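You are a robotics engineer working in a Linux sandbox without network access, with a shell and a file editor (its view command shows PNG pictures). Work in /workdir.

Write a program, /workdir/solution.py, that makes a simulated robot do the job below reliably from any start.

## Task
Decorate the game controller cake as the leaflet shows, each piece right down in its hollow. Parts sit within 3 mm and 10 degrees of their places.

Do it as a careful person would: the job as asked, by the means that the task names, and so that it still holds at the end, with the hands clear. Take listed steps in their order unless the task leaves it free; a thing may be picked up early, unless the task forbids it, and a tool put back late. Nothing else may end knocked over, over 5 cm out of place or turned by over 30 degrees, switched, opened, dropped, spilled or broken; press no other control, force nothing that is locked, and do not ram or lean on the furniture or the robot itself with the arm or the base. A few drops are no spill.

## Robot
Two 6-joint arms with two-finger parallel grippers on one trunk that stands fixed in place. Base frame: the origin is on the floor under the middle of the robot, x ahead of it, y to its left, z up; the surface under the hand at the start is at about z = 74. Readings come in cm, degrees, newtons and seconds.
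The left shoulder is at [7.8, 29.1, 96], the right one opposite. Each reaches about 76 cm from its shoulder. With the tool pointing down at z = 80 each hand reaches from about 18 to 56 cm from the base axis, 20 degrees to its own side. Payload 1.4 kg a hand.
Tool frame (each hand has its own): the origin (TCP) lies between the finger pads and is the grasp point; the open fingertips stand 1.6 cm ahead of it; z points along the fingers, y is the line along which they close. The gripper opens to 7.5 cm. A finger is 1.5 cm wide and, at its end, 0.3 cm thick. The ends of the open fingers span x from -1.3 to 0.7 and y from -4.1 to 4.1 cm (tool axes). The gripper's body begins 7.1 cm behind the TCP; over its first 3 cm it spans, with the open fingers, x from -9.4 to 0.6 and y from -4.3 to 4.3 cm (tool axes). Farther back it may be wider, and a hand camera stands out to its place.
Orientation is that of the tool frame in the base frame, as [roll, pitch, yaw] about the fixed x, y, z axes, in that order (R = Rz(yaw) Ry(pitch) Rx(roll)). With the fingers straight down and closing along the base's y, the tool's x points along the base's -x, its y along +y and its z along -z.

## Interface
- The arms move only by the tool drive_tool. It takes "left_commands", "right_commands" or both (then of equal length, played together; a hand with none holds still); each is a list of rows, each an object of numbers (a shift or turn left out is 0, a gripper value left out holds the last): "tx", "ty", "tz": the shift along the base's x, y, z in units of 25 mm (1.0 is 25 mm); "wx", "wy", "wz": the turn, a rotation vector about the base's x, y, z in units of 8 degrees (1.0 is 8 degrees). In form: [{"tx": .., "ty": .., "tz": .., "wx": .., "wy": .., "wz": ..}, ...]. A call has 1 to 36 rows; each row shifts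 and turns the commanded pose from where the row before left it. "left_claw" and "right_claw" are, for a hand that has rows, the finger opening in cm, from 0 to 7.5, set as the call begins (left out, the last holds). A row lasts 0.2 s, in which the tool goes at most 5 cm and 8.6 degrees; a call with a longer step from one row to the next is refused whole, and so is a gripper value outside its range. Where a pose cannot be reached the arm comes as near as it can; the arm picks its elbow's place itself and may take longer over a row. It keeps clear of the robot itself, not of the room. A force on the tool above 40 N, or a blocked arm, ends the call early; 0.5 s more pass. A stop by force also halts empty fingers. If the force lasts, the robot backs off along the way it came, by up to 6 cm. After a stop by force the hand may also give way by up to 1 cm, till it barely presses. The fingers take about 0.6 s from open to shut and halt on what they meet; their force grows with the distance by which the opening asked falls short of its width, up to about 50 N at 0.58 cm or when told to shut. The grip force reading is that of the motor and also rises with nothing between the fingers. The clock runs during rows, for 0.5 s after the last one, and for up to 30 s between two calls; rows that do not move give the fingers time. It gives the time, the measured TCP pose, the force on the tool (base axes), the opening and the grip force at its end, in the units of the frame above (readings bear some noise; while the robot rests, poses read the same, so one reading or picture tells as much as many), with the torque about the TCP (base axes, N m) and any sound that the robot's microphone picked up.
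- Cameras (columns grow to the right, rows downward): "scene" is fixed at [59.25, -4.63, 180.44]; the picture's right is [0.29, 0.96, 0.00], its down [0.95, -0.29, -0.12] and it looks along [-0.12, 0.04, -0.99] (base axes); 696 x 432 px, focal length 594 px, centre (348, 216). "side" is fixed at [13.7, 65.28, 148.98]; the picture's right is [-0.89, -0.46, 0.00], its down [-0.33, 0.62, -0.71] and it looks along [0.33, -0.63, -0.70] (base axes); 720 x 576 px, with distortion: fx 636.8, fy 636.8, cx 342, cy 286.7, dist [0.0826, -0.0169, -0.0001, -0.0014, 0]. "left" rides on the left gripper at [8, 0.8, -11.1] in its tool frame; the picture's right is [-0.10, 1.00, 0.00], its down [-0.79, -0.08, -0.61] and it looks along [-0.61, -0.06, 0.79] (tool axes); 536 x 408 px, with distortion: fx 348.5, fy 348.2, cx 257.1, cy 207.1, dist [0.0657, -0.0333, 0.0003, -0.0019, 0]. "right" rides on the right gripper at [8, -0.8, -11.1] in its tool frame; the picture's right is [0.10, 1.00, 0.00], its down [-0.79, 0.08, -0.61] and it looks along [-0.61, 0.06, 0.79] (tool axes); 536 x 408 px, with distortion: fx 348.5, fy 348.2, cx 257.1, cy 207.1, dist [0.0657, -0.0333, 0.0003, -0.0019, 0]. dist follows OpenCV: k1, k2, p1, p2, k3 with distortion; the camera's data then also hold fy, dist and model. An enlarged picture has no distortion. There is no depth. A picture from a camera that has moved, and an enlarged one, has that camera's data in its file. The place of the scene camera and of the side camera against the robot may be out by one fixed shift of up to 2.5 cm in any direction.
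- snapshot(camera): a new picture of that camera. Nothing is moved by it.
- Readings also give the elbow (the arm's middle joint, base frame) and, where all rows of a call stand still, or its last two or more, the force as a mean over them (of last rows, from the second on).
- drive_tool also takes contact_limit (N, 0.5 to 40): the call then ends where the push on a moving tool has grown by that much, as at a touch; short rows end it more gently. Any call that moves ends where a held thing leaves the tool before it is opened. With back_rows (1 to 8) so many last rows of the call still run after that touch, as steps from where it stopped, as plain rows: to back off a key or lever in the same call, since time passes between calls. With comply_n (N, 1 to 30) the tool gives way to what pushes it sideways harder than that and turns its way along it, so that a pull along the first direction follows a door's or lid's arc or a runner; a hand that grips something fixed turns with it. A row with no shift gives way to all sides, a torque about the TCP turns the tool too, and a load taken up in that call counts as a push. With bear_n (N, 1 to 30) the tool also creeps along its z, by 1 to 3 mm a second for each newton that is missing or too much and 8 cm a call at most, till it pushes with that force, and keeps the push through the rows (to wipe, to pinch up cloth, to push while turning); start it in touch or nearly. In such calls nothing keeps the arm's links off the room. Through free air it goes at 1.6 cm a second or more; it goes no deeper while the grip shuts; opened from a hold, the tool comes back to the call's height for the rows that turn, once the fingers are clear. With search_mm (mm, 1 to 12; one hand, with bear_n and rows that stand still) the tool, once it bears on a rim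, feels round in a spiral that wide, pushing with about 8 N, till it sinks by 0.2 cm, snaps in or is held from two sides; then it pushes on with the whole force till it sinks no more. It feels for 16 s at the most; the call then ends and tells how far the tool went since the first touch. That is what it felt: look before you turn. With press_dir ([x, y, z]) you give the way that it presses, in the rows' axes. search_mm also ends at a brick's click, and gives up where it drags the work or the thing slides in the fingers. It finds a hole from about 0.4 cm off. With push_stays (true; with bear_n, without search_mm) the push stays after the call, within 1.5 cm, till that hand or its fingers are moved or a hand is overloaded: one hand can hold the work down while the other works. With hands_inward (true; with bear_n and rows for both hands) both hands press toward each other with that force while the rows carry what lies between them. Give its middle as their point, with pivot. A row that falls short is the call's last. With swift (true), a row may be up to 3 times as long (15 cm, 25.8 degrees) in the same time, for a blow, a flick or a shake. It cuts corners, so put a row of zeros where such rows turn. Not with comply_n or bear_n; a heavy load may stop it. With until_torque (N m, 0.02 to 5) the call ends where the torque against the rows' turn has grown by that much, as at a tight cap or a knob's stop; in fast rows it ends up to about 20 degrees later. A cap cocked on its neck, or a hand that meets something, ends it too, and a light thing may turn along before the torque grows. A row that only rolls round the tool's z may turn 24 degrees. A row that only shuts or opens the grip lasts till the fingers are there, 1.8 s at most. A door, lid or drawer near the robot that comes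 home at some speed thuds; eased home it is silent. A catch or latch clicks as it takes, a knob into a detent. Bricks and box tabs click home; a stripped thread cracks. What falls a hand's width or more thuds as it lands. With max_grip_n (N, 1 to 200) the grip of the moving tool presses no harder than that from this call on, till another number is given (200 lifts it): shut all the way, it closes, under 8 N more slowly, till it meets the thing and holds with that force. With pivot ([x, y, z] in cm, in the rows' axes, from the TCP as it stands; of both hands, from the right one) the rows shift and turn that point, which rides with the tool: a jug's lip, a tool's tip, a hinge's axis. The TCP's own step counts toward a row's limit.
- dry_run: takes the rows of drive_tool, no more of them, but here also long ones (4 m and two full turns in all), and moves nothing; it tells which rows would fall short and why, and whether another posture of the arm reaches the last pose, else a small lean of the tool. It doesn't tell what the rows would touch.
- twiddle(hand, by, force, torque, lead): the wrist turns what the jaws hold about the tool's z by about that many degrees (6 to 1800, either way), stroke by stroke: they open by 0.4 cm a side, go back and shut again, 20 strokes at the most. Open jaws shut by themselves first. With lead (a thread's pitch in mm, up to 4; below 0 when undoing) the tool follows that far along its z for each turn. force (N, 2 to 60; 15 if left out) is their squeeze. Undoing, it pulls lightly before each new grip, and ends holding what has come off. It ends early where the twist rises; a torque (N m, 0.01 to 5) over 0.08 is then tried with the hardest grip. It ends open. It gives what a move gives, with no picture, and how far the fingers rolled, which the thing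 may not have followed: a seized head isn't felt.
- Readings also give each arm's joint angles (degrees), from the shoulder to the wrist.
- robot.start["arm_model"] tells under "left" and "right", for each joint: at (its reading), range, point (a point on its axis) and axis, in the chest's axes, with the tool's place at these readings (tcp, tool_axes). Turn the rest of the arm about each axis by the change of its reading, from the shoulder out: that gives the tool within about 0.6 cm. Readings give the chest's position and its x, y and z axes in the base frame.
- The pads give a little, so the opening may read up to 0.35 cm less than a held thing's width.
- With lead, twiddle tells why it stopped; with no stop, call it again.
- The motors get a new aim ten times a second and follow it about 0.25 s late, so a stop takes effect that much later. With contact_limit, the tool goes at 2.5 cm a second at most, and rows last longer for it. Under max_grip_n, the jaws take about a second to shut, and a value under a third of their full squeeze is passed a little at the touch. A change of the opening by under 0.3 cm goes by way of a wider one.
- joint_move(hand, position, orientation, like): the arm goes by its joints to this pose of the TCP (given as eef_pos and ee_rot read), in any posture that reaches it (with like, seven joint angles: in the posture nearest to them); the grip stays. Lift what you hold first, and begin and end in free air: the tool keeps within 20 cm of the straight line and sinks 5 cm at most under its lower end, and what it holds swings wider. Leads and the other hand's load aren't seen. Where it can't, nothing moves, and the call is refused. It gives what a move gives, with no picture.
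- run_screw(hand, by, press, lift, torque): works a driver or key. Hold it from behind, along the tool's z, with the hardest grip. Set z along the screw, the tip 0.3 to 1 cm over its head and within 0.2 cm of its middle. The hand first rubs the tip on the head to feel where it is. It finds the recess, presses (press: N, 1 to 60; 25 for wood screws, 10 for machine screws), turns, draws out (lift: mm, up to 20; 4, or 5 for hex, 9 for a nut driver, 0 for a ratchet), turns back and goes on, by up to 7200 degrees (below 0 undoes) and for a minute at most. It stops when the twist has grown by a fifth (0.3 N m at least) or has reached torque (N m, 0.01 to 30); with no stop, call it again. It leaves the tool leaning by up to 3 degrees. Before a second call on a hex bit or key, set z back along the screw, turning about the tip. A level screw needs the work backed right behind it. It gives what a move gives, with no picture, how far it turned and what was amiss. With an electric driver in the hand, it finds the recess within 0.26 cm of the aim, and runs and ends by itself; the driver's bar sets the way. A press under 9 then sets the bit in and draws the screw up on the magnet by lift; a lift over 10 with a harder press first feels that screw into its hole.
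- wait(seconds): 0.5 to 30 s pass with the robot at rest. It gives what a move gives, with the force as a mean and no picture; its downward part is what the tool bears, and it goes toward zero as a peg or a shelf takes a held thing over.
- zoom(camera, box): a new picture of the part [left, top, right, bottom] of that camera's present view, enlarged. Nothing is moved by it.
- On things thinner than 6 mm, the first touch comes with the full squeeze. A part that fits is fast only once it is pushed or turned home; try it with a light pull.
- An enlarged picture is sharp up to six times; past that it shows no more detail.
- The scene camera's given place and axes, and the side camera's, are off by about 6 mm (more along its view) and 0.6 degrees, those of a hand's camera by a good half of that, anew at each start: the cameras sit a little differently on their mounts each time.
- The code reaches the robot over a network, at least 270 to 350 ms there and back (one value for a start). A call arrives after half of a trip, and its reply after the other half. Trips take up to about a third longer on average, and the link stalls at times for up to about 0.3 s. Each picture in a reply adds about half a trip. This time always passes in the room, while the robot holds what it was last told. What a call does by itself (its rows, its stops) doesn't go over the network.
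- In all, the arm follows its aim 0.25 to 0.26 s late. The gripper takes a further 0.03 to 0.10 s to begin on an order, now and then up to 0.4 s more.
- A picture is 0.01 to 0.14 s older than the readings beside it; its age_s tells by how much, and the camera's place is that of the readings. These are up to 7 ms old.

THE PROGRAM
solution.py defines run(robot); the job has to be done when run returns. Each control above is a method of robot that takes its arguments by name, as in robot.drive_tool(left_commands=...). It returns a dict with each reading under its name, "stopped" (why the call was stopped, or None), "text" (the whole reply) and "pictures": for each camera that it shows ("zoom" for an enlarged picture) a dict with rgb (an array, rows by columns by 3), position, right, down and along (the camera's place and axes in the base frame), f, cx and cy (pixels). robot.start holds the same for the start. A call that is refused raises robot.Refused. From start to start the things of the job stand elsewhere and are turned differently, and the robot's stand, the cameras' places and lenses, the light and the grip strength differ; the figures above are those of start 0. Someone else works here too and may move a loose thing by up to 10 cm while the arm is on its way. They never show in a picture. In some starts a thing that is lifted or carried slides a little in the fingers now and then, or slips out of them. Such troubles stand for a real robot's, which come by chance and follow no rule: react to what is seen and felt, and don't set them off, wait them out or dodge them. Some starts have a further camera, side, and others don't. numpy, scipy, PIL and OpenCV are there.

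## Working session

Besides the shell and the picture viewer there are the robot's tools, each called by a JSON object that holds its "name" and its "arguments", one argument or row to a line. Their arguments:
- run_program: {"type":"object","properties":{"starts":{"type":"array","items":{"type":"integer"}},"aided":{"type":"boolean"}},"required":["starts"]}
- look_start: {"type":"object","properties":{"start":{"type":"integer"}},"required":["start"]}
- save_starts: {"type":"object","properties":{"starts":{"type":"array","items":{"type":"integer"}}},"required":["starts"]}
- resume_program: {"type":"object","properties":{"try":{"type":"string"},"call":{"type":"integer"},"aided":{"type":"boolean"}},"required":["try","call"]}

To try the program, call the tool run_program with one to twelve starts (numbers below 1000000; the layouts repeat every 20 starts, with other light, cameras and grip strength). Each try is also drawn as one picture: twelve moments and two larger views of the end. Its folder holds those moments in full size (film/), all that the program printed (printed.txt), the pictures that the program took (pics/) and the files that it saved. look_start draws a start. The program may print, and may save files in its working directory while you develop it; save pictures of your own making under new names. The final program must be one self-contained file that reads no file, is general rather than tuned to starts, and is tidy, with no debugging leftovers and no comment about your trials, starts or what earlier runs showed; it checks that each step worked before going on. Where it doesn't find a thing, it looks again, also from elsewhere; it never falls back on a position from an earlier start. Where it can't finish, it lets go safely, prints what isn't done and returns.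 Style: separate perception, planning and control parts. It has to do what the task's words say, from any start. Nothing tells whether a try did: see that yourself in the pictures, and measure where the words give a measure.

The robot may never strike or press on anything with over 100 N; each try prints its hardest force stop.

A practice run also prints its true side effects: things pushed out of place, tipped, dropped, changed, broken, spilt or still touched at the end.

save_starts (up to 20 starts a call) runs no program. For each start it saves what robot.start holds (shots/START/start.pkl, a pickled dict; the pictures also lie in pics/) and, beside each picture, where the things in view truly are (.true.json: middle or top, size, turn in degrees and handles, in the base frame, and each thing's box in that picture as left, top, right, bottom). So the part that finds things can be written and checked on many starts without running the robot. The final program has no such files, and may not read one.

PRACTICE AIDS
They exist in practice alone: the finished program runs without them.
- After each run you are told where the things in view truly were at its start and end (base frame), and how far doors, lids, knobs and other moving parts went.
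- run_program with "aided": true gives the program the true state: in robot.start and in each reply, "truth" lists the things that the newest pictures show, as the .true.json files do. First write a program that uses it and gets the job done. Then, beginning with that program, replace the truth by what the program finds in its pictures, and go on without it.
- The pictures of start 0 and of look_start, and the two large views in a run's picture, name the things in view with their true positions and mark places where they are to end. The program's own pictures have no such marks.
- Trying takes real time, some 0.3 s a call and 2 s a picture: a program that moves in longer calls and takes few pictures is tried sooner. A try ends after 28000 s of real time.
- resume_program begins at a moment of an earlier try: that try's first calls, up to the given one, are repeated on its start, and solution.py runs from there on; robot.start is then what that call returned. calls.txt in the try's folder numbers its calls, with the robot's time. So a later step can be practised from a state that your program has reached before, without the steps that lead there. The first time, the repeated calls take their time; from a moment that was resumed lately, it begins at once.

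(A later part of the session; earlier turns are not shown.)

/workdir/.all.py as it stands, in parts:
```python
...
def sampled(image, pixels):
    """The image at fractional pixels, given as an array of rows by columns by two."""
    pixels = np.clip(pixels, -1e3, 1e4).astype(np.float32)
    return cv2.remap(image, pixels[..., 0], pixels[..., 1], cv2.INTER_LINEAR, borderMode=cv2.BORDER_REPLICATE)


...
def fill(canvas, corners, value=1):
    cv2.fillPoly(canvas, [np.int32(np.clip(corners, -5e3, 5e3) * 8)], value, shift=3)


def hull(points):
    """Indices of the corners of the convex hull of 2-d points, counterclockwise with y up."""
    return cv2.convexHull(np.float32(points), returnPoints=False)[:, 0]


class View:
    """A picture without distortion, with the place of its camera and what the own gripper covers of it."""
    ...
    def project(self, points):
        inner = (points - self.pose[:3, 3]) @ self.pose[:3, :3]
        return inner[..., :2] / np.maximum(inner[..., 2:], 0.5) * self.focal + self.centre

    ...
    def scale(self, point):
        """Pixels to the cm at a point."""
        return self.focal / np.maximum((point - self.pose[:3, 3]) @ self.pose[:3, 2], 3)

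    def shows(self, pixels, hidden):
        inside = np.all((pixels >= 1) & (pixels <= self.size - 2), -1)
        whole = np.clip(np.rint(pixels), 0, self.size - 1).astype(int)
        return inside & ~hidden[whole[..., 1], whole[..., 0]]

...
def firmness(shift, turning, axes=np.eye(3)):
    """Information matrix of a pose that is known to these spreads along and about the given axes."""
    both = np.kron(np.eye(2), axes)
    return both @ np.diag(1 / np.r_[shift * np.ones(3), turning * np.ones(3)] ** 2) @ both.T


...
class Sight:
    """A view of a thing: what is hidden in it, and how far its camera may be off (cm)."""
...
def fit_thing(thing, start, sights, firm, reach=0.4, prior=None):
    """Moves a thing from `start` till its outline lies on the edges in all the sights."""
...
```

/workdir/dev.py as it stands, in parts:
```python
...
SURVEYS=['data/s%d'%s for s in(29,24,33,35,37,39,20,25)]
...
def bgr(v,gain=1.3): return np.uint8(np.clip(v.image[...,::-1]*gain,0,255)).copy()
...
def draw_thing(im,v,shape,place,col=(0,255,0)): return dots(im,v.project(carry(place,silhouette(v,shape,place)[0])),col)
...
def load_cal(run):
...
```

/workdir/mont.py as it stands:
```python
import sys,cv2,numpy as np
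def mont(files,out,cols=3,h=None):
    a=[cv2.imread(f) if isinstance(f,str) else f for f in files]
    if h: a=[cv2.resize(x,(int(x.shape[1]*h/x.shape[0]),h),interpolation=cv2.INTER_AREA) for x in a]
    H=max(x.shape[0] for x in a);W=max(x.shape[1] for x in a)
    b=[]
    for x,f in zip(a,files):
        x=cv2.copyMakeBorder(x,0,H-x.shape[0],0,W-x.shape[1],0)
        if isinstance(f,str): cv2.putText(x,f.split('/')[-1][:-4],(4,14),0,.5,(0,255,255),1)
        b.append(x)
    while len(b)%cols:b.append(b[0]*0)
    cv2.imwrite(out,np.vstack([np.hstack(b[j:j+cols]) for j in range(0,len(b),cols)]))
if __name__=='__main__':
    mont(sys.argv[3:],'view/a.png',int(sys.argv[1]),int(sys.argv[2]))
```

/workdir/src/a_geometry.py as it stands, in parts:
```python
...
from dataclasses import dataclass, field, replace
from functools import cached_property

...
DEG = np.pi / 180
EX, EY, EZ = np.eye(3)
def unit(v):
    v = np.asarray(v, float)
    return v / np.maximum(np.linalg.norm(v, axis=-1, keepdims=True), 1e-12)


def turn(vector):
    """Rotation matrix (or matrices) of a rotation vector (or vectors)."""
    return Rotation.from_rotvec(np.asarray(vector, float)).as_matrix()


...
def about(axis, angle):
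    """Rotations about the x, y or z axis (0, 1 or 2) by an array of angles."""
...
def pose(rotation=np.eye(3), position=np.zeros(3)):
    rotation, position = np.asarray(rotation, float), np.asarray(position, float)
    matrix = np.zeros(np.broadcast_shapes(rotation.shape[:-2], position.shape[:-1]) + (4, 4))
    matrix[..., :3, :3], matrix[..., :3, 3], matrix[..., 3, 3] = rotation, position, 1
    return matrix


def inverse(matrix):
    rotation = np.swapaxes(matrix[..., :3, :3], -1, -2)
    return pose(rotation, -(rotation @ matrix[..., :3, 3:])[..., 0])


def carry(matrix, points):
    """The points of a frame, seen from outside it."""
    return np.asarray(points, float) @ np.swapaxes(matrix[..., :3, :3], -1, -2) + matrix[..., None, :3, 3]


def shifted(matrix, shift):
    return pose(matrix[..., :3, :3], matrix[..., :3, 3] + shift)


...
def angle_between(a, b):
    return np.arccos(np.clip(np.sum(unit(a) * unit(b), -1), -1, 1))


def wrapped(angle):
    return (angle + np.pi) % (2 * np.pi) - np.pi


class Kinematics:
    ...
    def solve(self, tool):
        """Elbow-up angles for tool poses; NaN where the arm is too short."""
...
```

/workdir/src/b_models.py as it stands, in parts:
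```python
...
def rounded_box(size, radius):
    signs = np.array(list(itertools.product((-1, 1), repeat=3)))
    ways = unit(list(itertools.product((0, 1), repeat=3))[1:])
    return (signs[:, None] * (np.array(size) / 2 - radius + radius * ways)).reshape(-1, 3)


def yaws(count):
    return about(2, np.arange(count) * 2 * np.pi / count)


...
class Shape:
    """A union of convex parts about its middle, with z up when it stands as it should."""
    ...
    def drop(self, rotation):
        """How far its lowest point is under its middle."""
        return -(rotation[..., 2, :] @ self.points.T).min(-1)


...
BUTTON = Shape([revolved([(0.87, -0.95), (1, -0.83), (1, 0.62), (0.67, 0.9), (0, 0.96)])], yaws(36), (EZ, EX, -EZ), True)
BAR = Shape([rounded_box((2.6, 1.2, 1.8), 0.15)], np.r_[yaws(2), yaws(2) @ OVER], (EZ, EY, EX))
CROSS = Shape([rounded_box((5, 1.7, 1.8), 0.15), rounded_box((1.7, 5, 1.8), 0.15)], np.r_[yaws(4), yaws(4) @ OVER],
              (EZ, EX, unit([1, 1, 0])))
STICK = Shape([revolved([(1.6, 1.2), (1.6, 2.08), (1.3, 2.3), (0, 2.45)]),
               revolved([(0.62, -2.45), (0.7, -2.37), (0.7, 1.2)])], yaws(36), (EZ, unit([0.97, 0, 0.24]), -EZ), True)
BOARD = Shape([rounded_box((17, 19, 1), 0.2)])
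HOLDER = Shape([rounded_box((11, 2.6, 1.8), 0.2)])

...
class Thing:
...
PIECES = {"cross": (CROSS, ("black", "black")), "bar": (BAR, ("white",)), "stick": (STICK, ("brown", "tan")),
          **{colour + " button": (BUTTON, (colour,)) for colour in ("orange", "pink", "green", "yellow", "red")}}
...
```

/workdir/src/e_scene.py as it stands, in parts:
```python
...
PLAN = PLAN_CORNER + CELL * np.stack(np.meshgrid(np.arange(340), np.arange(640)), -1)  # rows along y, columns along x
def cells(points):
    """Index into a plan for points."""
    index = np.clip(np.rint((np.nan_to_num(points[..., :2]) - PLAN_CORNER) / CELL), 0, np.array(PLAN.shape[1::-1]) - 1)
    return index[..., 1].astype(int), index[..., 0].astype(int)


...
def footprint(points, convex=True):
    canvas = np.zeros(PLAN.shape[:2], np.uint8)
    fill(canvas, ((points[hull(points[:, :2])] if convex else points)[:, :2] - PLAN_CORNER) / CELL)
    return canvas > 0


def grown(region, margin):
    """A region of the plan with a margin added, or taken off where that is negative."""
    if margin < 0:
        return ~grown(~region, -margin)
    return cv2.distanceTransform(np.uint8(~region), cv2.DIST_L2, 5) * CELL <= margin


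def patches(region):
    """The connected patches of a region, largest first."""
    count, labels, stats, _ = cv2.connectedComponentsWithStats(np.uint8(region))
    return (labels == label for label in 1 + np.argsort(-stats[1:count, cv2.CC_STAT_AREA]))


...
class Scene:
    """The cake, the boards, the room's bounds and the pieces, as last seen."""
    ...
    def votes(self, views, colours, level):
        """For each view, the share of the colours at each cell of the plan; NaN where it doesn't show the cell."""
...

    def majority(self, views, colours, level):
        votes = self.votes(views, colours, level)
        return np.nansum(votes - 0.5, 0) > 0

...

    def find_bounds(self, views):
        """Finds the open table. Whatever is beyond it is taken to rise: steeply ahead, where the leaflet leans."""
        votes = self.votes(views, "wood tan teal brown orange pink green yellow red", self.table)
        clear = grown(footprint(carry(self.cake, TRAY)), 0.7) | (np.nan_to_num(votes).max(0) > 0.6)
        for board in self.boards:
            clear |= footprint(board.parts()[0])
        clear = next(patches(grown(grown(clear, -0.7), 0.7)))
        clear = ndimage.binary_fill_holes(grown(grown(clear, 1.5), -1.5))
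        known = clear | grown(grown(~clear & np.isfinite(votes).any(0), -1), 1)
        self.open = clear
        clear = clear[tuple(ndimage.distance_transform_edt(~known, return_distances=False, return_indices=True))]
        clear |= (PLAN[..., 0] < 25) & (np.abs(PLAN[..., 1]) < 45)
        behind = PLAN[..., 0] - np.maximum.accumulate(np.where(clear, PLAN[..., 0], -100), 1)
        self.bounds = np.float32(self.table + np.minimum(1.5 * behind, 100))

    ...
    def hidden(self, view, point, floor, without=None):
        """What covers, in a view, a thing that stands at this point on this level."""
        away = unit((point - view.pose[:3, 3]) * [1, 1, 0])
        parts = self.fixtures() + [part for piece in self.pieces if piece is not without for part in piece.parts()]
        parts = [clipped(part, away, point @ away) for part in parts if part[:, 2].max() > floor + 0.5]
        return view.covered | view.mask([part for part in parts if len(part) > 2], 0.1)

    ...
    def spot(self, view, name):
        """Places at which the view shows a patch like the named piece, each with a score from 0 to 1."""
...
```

View /workdir/view/a.png

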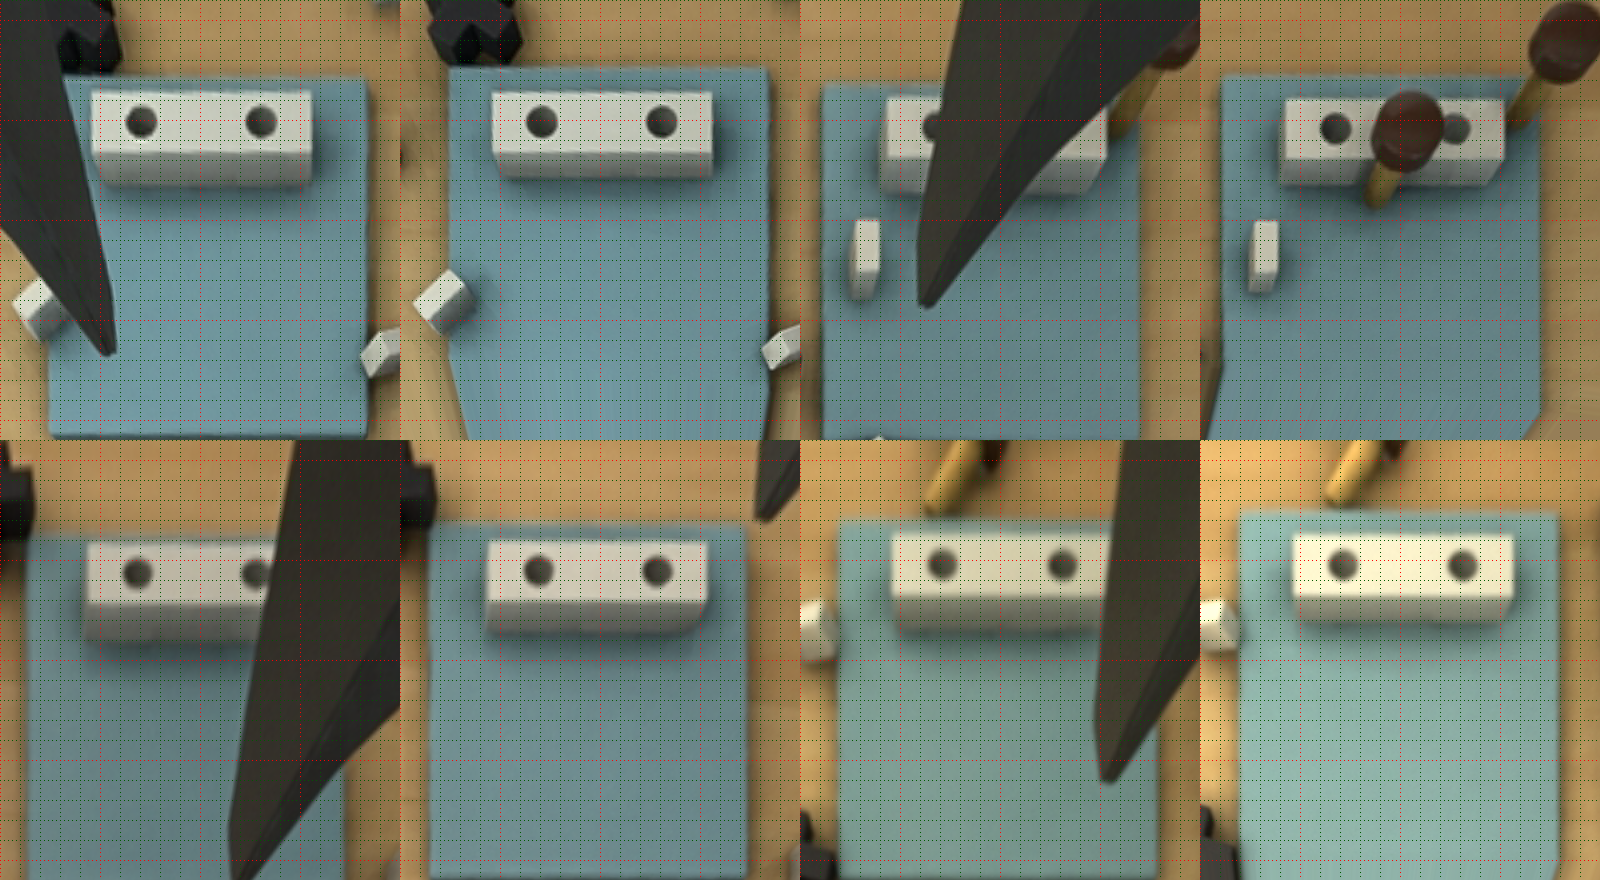

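```bash
cd /workdir && python - <<'E'
p='/workdir/src/b_models.py'; s=open(p).read()
s=s.replace("HOLDER = Shape([rounded_box((11, 2.6, 1.8), 0.2)])","HOLDER = Shape([rounded_box((11, 3, 1.8), 0.05)])\nHOLDER_ON_BOARD = pose(position=(0, 5, 1.4))")
open(p,'w').write(s)
p='/workdir/src/e_scene.py'; s=open(p).read()
a=s.index("    def majority(");b=s.index("    def find_bounds(")
s=s[:a]+'''    def fit_box(self, views, shape, colours, start):
        box, middle = Thing("box", shape, (colours,), start), start[:3, 3]
        sights = [Sight(view, self.hidden(view, middle, middle[2]), 0.15) for view in views
                  if view.shows(view.project(middle), view.covered)]
        if sights:
            box.pose = fit_thing(box, start, sights, firmness([0.5, 0.5, 0.02], np.array([0.02, 0.02, 3]) * DEG), 0.7).place
        return box

    def find_boards(self, views):
        teal = np.nansum(self.votes(views, "teal", self.table + BOARD.size[2]) - 0.5, 0) > 0
        for patch in itertools.islice(patches(grown(grown(teal, -0.6), 0.6)), 4):
            middle, sides, angle = cv2.minAreaRect(np.float32(PLAN[patch]))
            if min(sides) > 10 and max(sides) < 25:
                rotation = about(2, (angle + 90 * (sides[0] > sides[1])) * DEG)
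                self.boards.append(self.fit_box(views, BOARD, "teal", pose(rotation, np.r_[middle, self.table + BOARD.size[2] / 2])))

    def find_holders(self, views):
        white = np.nansum(self.votes(views, "white", self.table + BOARD.size[2] + HOLDER.size[2]) - 0.5, 0) > 0
        for board in self.boards:
            starts = board.pose @ pose(yaws(4)) @ HOLDER_ON_BOARD
            covers = [white[footprint(carry(start, HOLDER.points))].mean() for start in starts]
            if max(covers) > 0.45:
                self.holders.append(self.fit_box(views, HOLDER, "white", starts[np.argmax(covers)]))

'''+s[b:]
s=s.replace("        self.open = clear\n","        self.open = grown(clear, -0.5) & (PLAN[..., 0] < 82) & (np.abs(PLAN[..., 1]) < 75)\n")
s+='''

def raising(axis):
    """The shortest turn that makes an axis point up."""
    way = np.cross(axis, EZ)
    return turn((unit(way) if way.any() else EX) * angle_between(axis, EZ))


def apart(shape, first, second):
    """The angle between orientations of a shape, where those that look the same count as one."""
    if shape.round:
        return angle_between(first[..., 2], second[..., 2])
    traces = np.einsum("...ij,sij->...s", np.swapaxes(first, -1, -2) @ second, shape.alike)
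    return np.arccos(np.clip((traces.max(-1) - 1) / 2, -1, 1))


def distinct(shape, rotations, angle):
    """Indices of those orientations that differ from all that were kept before them."""
    kept = []
    for index, rotation in enumerate(rotations):
        if not kept or apart(shape, rotations[kept], rotation).min() > angle:
            kept.append(index)
    return kept


@cache
def attitudes(shape):
    """Orientations in which a piece may lie or lean."""
    resting = np.concatenate([yaws(24) @ raising(rest) for rest in shape.rests])
    leaning = turn(24 * DEG * yaws(6)[:, :, 0])[:, None] @ resting
    rotations = np.r_[resting, leaning.reshape(-1, 3, 3)]
    return rotations[distinct(shape, rotations[:len(resting)], 10 * DEG) + [
        index for index in distinct(shape, rotations, 21 * DEG) if index >= len(resting)]]


def nearest_rest(shape, rotation):
    """The resting orientation nearest to this one, its number among the shape's rests, and the angle to it."""
    if shape.round:
        level = unit(rotation[2] * [1, 1, 0] + 1e-9 * EX)
        ups = np.array([[rest[0] * level + rest[2] * EZ] for rest in shape.rests])
    else:
        ups = np.array([shape.alike @ rest for rest in shape.rests])
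    rest, which = np.unravel_index(np.argmax(ups @ rotation[2]), ups.shape[:2])
    return raising(rotation @ ups[rest, which]) @ rotation, rest, angle_between(ups[rest, which], rotation[2])


class Patch:
    """The surroundings of a piece in a sight, shrunk, for trying many poses of it quickly."""

    DETAIL = 14  # pixels to the cm

    def __init__(self, sight, thing, place, reach):
        self.view, self.shape = sight.view, thing.shape
        self.shrink, self.middle = self.DETAIL / self.view.scale(place), self.view.project(place)
        self.inner, self.outer = (int(self.DETAIL * (1.25 * thing.shape.radius + extra)) for extra in (0, reach))
        steps = np.arange(-self.outer, self.outer + 1) / self.shrink
        grid = self.middle + np.stack(np.meshgrid(steps, steps), -1)
        share = np.minimum(sum(self.view.share(names) for names in set(thing.colours)), 1)
        self.gain = np.float32((sampled(share, grid) - 0.5) * self.view.shows(grid, sight.hidden))

    def match(self, place):
        """How well the shape, turned as at this place, covers its colour at best, and the pixel of its middle there."""
        canvas, middle = np.zeros((2 * self.inner + 1,) * 2, np.uint8), self.view.project(place[:3, 3])
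        for part in self.shape.parts:
            pixels = (self.view.project(carry(place, part)) - middle) * self.shrink + self.inner
            fill(canvas, pixels[hull(pixels)])
        _, score, _, corner = cv2.minMaxLoc(cv2.matchTemplate(self.gain, np.float32(canvas), cv2.TM_CCORR))
        return score / self.DETAIL ** 2, self.middle + (np.array(corner) + self.inner - self.outer) / self.shrink


def meeting_point(views, pixels, guess):
    """The point nearest to the rays through one pixel of each view, and to the guess where they leave it open."""
    across = [np.eye(3) - np.outer(ray, ray) for ray in map(View.rays, views, pixels)]
    pull = np.diag([1e-4, 1e-4, 0.004])
    return np.linalg.solve(sum(across) + pull, sum(a @ view.pose[:3, 3] for a, view in zip(across, views)) + pull @ guess)


def locate(scene, thing, views, near, reach=1.5):
    """Finds how a piece lies within `reach` of a place, from close views; the last of them counts as exact."""
    shape, ground = thing.shape, scene.ground()
    floor = ground[cells(near)]
    sights = [Sight(view, scene.hidden(view, near, floor, thing), 0.001 if view is views[-1] else 0.08) for view in views]
    around = [Patch(sight, thing, near, reach) for sight in sights]
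    guesses = []
    for rotation in attitudes(shape):
        scores, pixels = zip(*(patch.match(pose(rotation, near)) for patch in around))
        middle = meeting_point(views, pixels, np.r_[near[:2], floor + shape.drop(rotation)])
        misses = sum(np.sum((view.project(middle) - pixel) ** 2) / view.scale(middle) ** 2 for view, pixel in zip(views, pixels))
        guesses.append((sum(scores) - 2 * misses, pose(rotation, middle)))
    starts = np.array([place for _, place in sorted(guesses, key=lambda guess: -guess[0])[:20]])
    starts = starts[distinct(shape, starts[:, :3, :3], 30 * DEG)[:4]]
    fits = [fit_thing(thing, start, sights, firmness(1, 12 * DEG)) for start in starts]
    merits = [fit.support - 0.002 * min(nearest_rest(shape, fit.place[:3, :3])[2] / DEG, 25) for fit in fits]
    return lay_down(thing, fits[np.argmax(merits)], sights, ground)


def lay_down(thing, fit, sights, ground):
    """The fit set level on the ground under it, if the sights bear that out; else the fit as it is."""
    rotation, _, tilt = nearest_rest(thing.shape, fit.place[:3, :3])
    place = pose(rotation, fit.place[:3, 3])
    floors = np.unique(ground[footprint(carry(place, thing.shape.points))])
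    gaps = place[2, 3] - thing.shape.drop(rotation) - floors
    if tilt > 12 * DEG or not len(gaps):
        return fit
    gap = gaps[np.argmin(np.abs(gaps))]
    firm = firmness([1, 1, 0.07 if abs(gap) < 0.45 else 1], np.array([0.2, 0.2, 10]) * DEG)
    level = fit_thing(thing, place, sights, firm, 0.25, shifted(place, -gap * EZ))
    return level if level.support > fit.support - 0.1 else fit
'''
open(p,'w').write(s)
p='/workdir/src/a_geometry.py'; s=open(p).read()
s=s.replace("from functools import cached_property","from functools import cache, cached_property")
open(p,'w').write(s)
E
cat > t15.py <<'E'
from dev import *
from multiprocessing import Pool
cv2.setNumThreads(1)
NAMES={'sugar cross':'cross','sugar bar':'bar','chocolate thumb stick':'stick',**{c+' sugar button':c+' button' for c in('orange','pink','green','yellow','red')}}
def one(run):
    st,B,V,cake,W=load_cal(run); t0=time.time()
    S=[v for v in V if v.tag in('survey','cake')]
    sc=Scene(cake,S); o=[run+' holders %d'%len(sc.holders)]; ims=[]
    Wi=inverse(W)
    for v in V:
        if not isinstance(v.tag,dict): continue
        n=NAMES[v.tag['name']]; th=Thing(n,*PIECES[n]); c=carry(W,np.array([v.tag['centre']]))[0]
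        sp=sc.spot(v,n)
        if not sp: o.append(n+' NOSPOT'); continue
        near=min(sp,key=lambda s:np.linalg.norm(s[0]-c))[0]
        oth=[u for u in S if u.shows(u.project(c)+np.array([[0,0],[25,0],[-25,0],[0,25],[0,-25]]),sc.hidden(u,c,74)).all()]
        oth=sorted(oth,key=lambda u:-angle_between(u.pose[:3,3]-c,v.pose[:3,3]-c)*u.scale(c))[:1]
        t0=time.time(); f=locate(sc,th,oth+[v],near); P=Wi@f.place
        _,r,tl=nearest_rest(th.shape,f.place[:3,:3])
        o.append('%s %s tilt %.0f/%d s%.2f'%(n[:3],np.round(P[:3,3]-v.tag['centre'],1),angle_between(P[:3,2],EZ)/DEG,v.tag['tilt'],f.support)+('' if th.shape.round else ' dy%.0f'%(wrapped(4*(np.arctan2(P[1,0],P[0,0])-v.tag['yaw']*DEG))/4/DEG)))
        im=draw_thing(bgr(v),v,th.shape,f.place); p=v.project(f.place[:3,3]).astype(int); p=np.clip(p,120,v.size-120)
        ims.append(cv2.resize(im[p[1]-120:p[1]+120,p[0]-120:p[0]+120],(160,160),interpolation=cv2.INTER_AREA))
    return ' | '.join(o)+' t%.1f'%(time.time()-t0),(ims+[ims[0]*0]*10)[:10]
print([len(attitudes(s)) for s in(BUTTON,BAR,CROSS,STICK)])
with Pool(2) as p: R=p.map(one,SURVEYS)
for o,_ in R: print(o)
mont(sum([r[1] for r in R],[]),'view/a.png',10)
E
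OMP_NUM_THREADS=1 python t15.py
```

```text
[62, 144, 96, 59]
data/s29 holders 1 | cro [ 0.3 -0.4 -0. ] tilt 0/0 s0.97 dy-1 | bar [ 0.2 -0.1  0.1] tilt 0/0 s0.87 dy0 | sti [ 0.3 -0.1  0.1] tilt 0/0 s0.89 | bar [ 0.1 -0.   0.1] tilt 30/30 s0.93 dy-1 | sti [-1.  -0.6  0.4] tilt 150/180 s0.33 | pin [-0.2 -0.1 -0. ] tilt 90/90 s0.86 | gre [-0.3 -0.2  0. ] tilt 180/0 s0.81 | yel [-0.2 -0.2 -0. ] tilt 90/90 s0.91 | ora [-0.2 -0.2  0. ] tilt 0/0 s0.94 | red [-0.2 -0.2  0.1] tilt 0/0 s0.94 t0.5
data/s24 holders 1 | cro [-0.1  0.1  0. ] tilt 0/0 s0.95 dy-0 | bar [-0.1 -0.   0. ] tilt 0/0 s0.90 dy0 | sti [ 0.5 -0.2 -0.1] tilt 15/0 s0.46 | bar [-0.1  0.  -0. ] tilt 0/0 s0.94 dy-0 | sti [ 0.1  0.  -0. ] tilt 0/0 s0.93 | pin [ 0.3 -0.1  0. ] tilt 90/90 s0.83 | gre [-0.1 -0.2 -0.1] tilt 180/0 s0.86 | yel [ 0.  -0.2 -0.1] tilt 180/0 s0.89 | ora [-0.  -0.2 -0.1] tilt 180/0 s0.86 | red [ 0.  -0.2  0. ] tilt 180/0 s0.94 t0.4
data/s33 holders 1 | cro [ 0.2 -0.2 -0.4] tilt 12/13 s0.93 dy-1 | bar [0.1 0.2 0. ] tilt 0/0 s0.81 dy-0 | sti [ 0.2  0.  -0. ] tilt 0/0 s0.82 | bar [-0.4  0.2  0.7] tilt 16/0 s0.82 dy-2 | sti [ 0.1  0.1 -0. ] tilt 0/0 s0.87 | pin [-0.3  0.2  0. ] tilt 0/0 s0.91 | gre [-0.7  0.1 -0. ] tilt 180/0 s0.80 | yel [-0.4  0.1 -0.1] tilt 0/0 s0.82 | ora [-0.1  0.3  0. ] tilt 90/90 s0.82 | red [-0.5  0.2  0. ] tilt 180/0 s0.90 t0.6
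data/s35 holders 1 | yel [ 0.1 -0.1 -0.1] tilt 0/0 s0.86 | cro [ 0.  -0.2  0. ] tilt 0/0 s0.95 dy-0 | bar [ 0.  -0.1  0. ] tilt 0/0 s0.81 dy-0 | sti [ 0.1 -0.1  0.1] tilt 0/0 s0.90 | bar [-0.  -0.   0.2] tilt 28/28 s0.93 dy0 | sti [0.1 0.1 0.1] tilt 76/76 s0.64 | pin [0.4 0.  0.1] tilt 0/0 s0.94 | gre [ 0.1 -0.2  0.1] tilt 180/0 s0.75 | ora [ 0.1 -0.1  0. ] tilt 180/0 s0.91 | red [ 0.3 -0.   0. ] tilt 180/0 s0.91 t0.5
data/s37 holders 1 | cro [0.1 0.1 0.1] tilt 0/0 s0.96 dy0 | bar [0.1 0.  0. ] tilt 0/0 s0.90 dy0 | sti [ 0.8  0.1 -0.1] tilt 15/0 s0.59 | bar [0.2 0.1 0. ] tilt 90/90 s0.85 dy0 | sti [ 0.4 -0.   0.2] tilt 0/0 s0.79 | pin [-0.  -0.2 -0.1] tilt 180/0 s0.84 | gre [-0.3 -0.2  0.2] tilt 17/0 s0.74 | yel [ 0.1 -0.  -0.1] tilt 180/0 s0.80 | ora [ 0.   0.  -0.1] tilt 0/0 s0.83 | red [-0.1 -0.2  0. ] tilt 180/0 s0.91 t0.4
data/s39 holders 1 | cro [ 0.1  0.  -0. ] tilt 0/0 s0.87 dy0 | bar [ 0.   0.1 -0. ] tilt 0/0 s0.75 dy-1 | sti [ 0.2 -0.1  0.1] tilt 0/0 s0.88 | bar [0.1 0.1 0.1] tilt 40/31 s0.80 dy-1 | sti [0.2 0.1 0.1] tilt 0/0 s0.89 | pin [ 0.1 -0.1 -0.1] tilt 180/0 s0.77 | gre [0.2 0.  0. ] tilt 180/180 s0.83 | yel [ 0.3 -0.2  0. ] tilt 0/0 s0.94 | ora [ 0.1 -0.   0.1] tilt 57/90 s0.86 | red [ 0.1 -0.   0.1] tilt 0/0 s0.93 t0.6
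data/s20 holders 1 | cro [ 0.1 -0.1 -0. ] tilt 0/0 s0.88 dy-0 | bar [ 0. -0.  0.] tilt 0/0 s0.78 dy-0 | sti [ 0.1 -0.1  0.1] tilt 0/0 s0.65 | bar [-0.  0.  0.] tilt 0/0 s0.73 dy0 | sti [ 0.1 -0.   0.1] tilt 0/0 s0.83 | pin [-0.1 -0.   0.2] tilt 90/90 s0.84 | gre [-0.3  0.1 -0.1] tilt 180/0 s0.74 | yel [ 0.2  0.3 -0.1] tilt 0/0 s0.92 | ora [ 0.1 -0.  -0.1] tilt 180/0 s0.89 | red [0.2 0.1 0.1] tilt 0/0 s0.94 t0.3
data/s25 holders 1 | cro [-0.2 -0.   0.1] tilt 17/17 s0.94 dy-2 | bar [-0.1 -0.   0. ] tilt 0/0 s0.88 dy-0 | sti [-0.   0.1  0. ] tilt 0/0 s0.83 | bar [-1.1 -0.3  1.3] tilt 101/31 s0.72 dy-19 | sti [-0.1  0.1  0.1] tilt 0/0 s0.80 | pin [ 0.1  0.4 -0.1] tilt 0/0 s0.84 | gre [ 0.   0.3 -0. ] tilt 180/0 s0.79 | yel [ 0.2  0.3 -0.1] tilt 0/0 s0.88 | ora [ 0.4  0.3 -0.1] tilt 180/0 s0.81 | red [0.4 0.1 0.1] tilt 0/0 s0.94 t1.1
```

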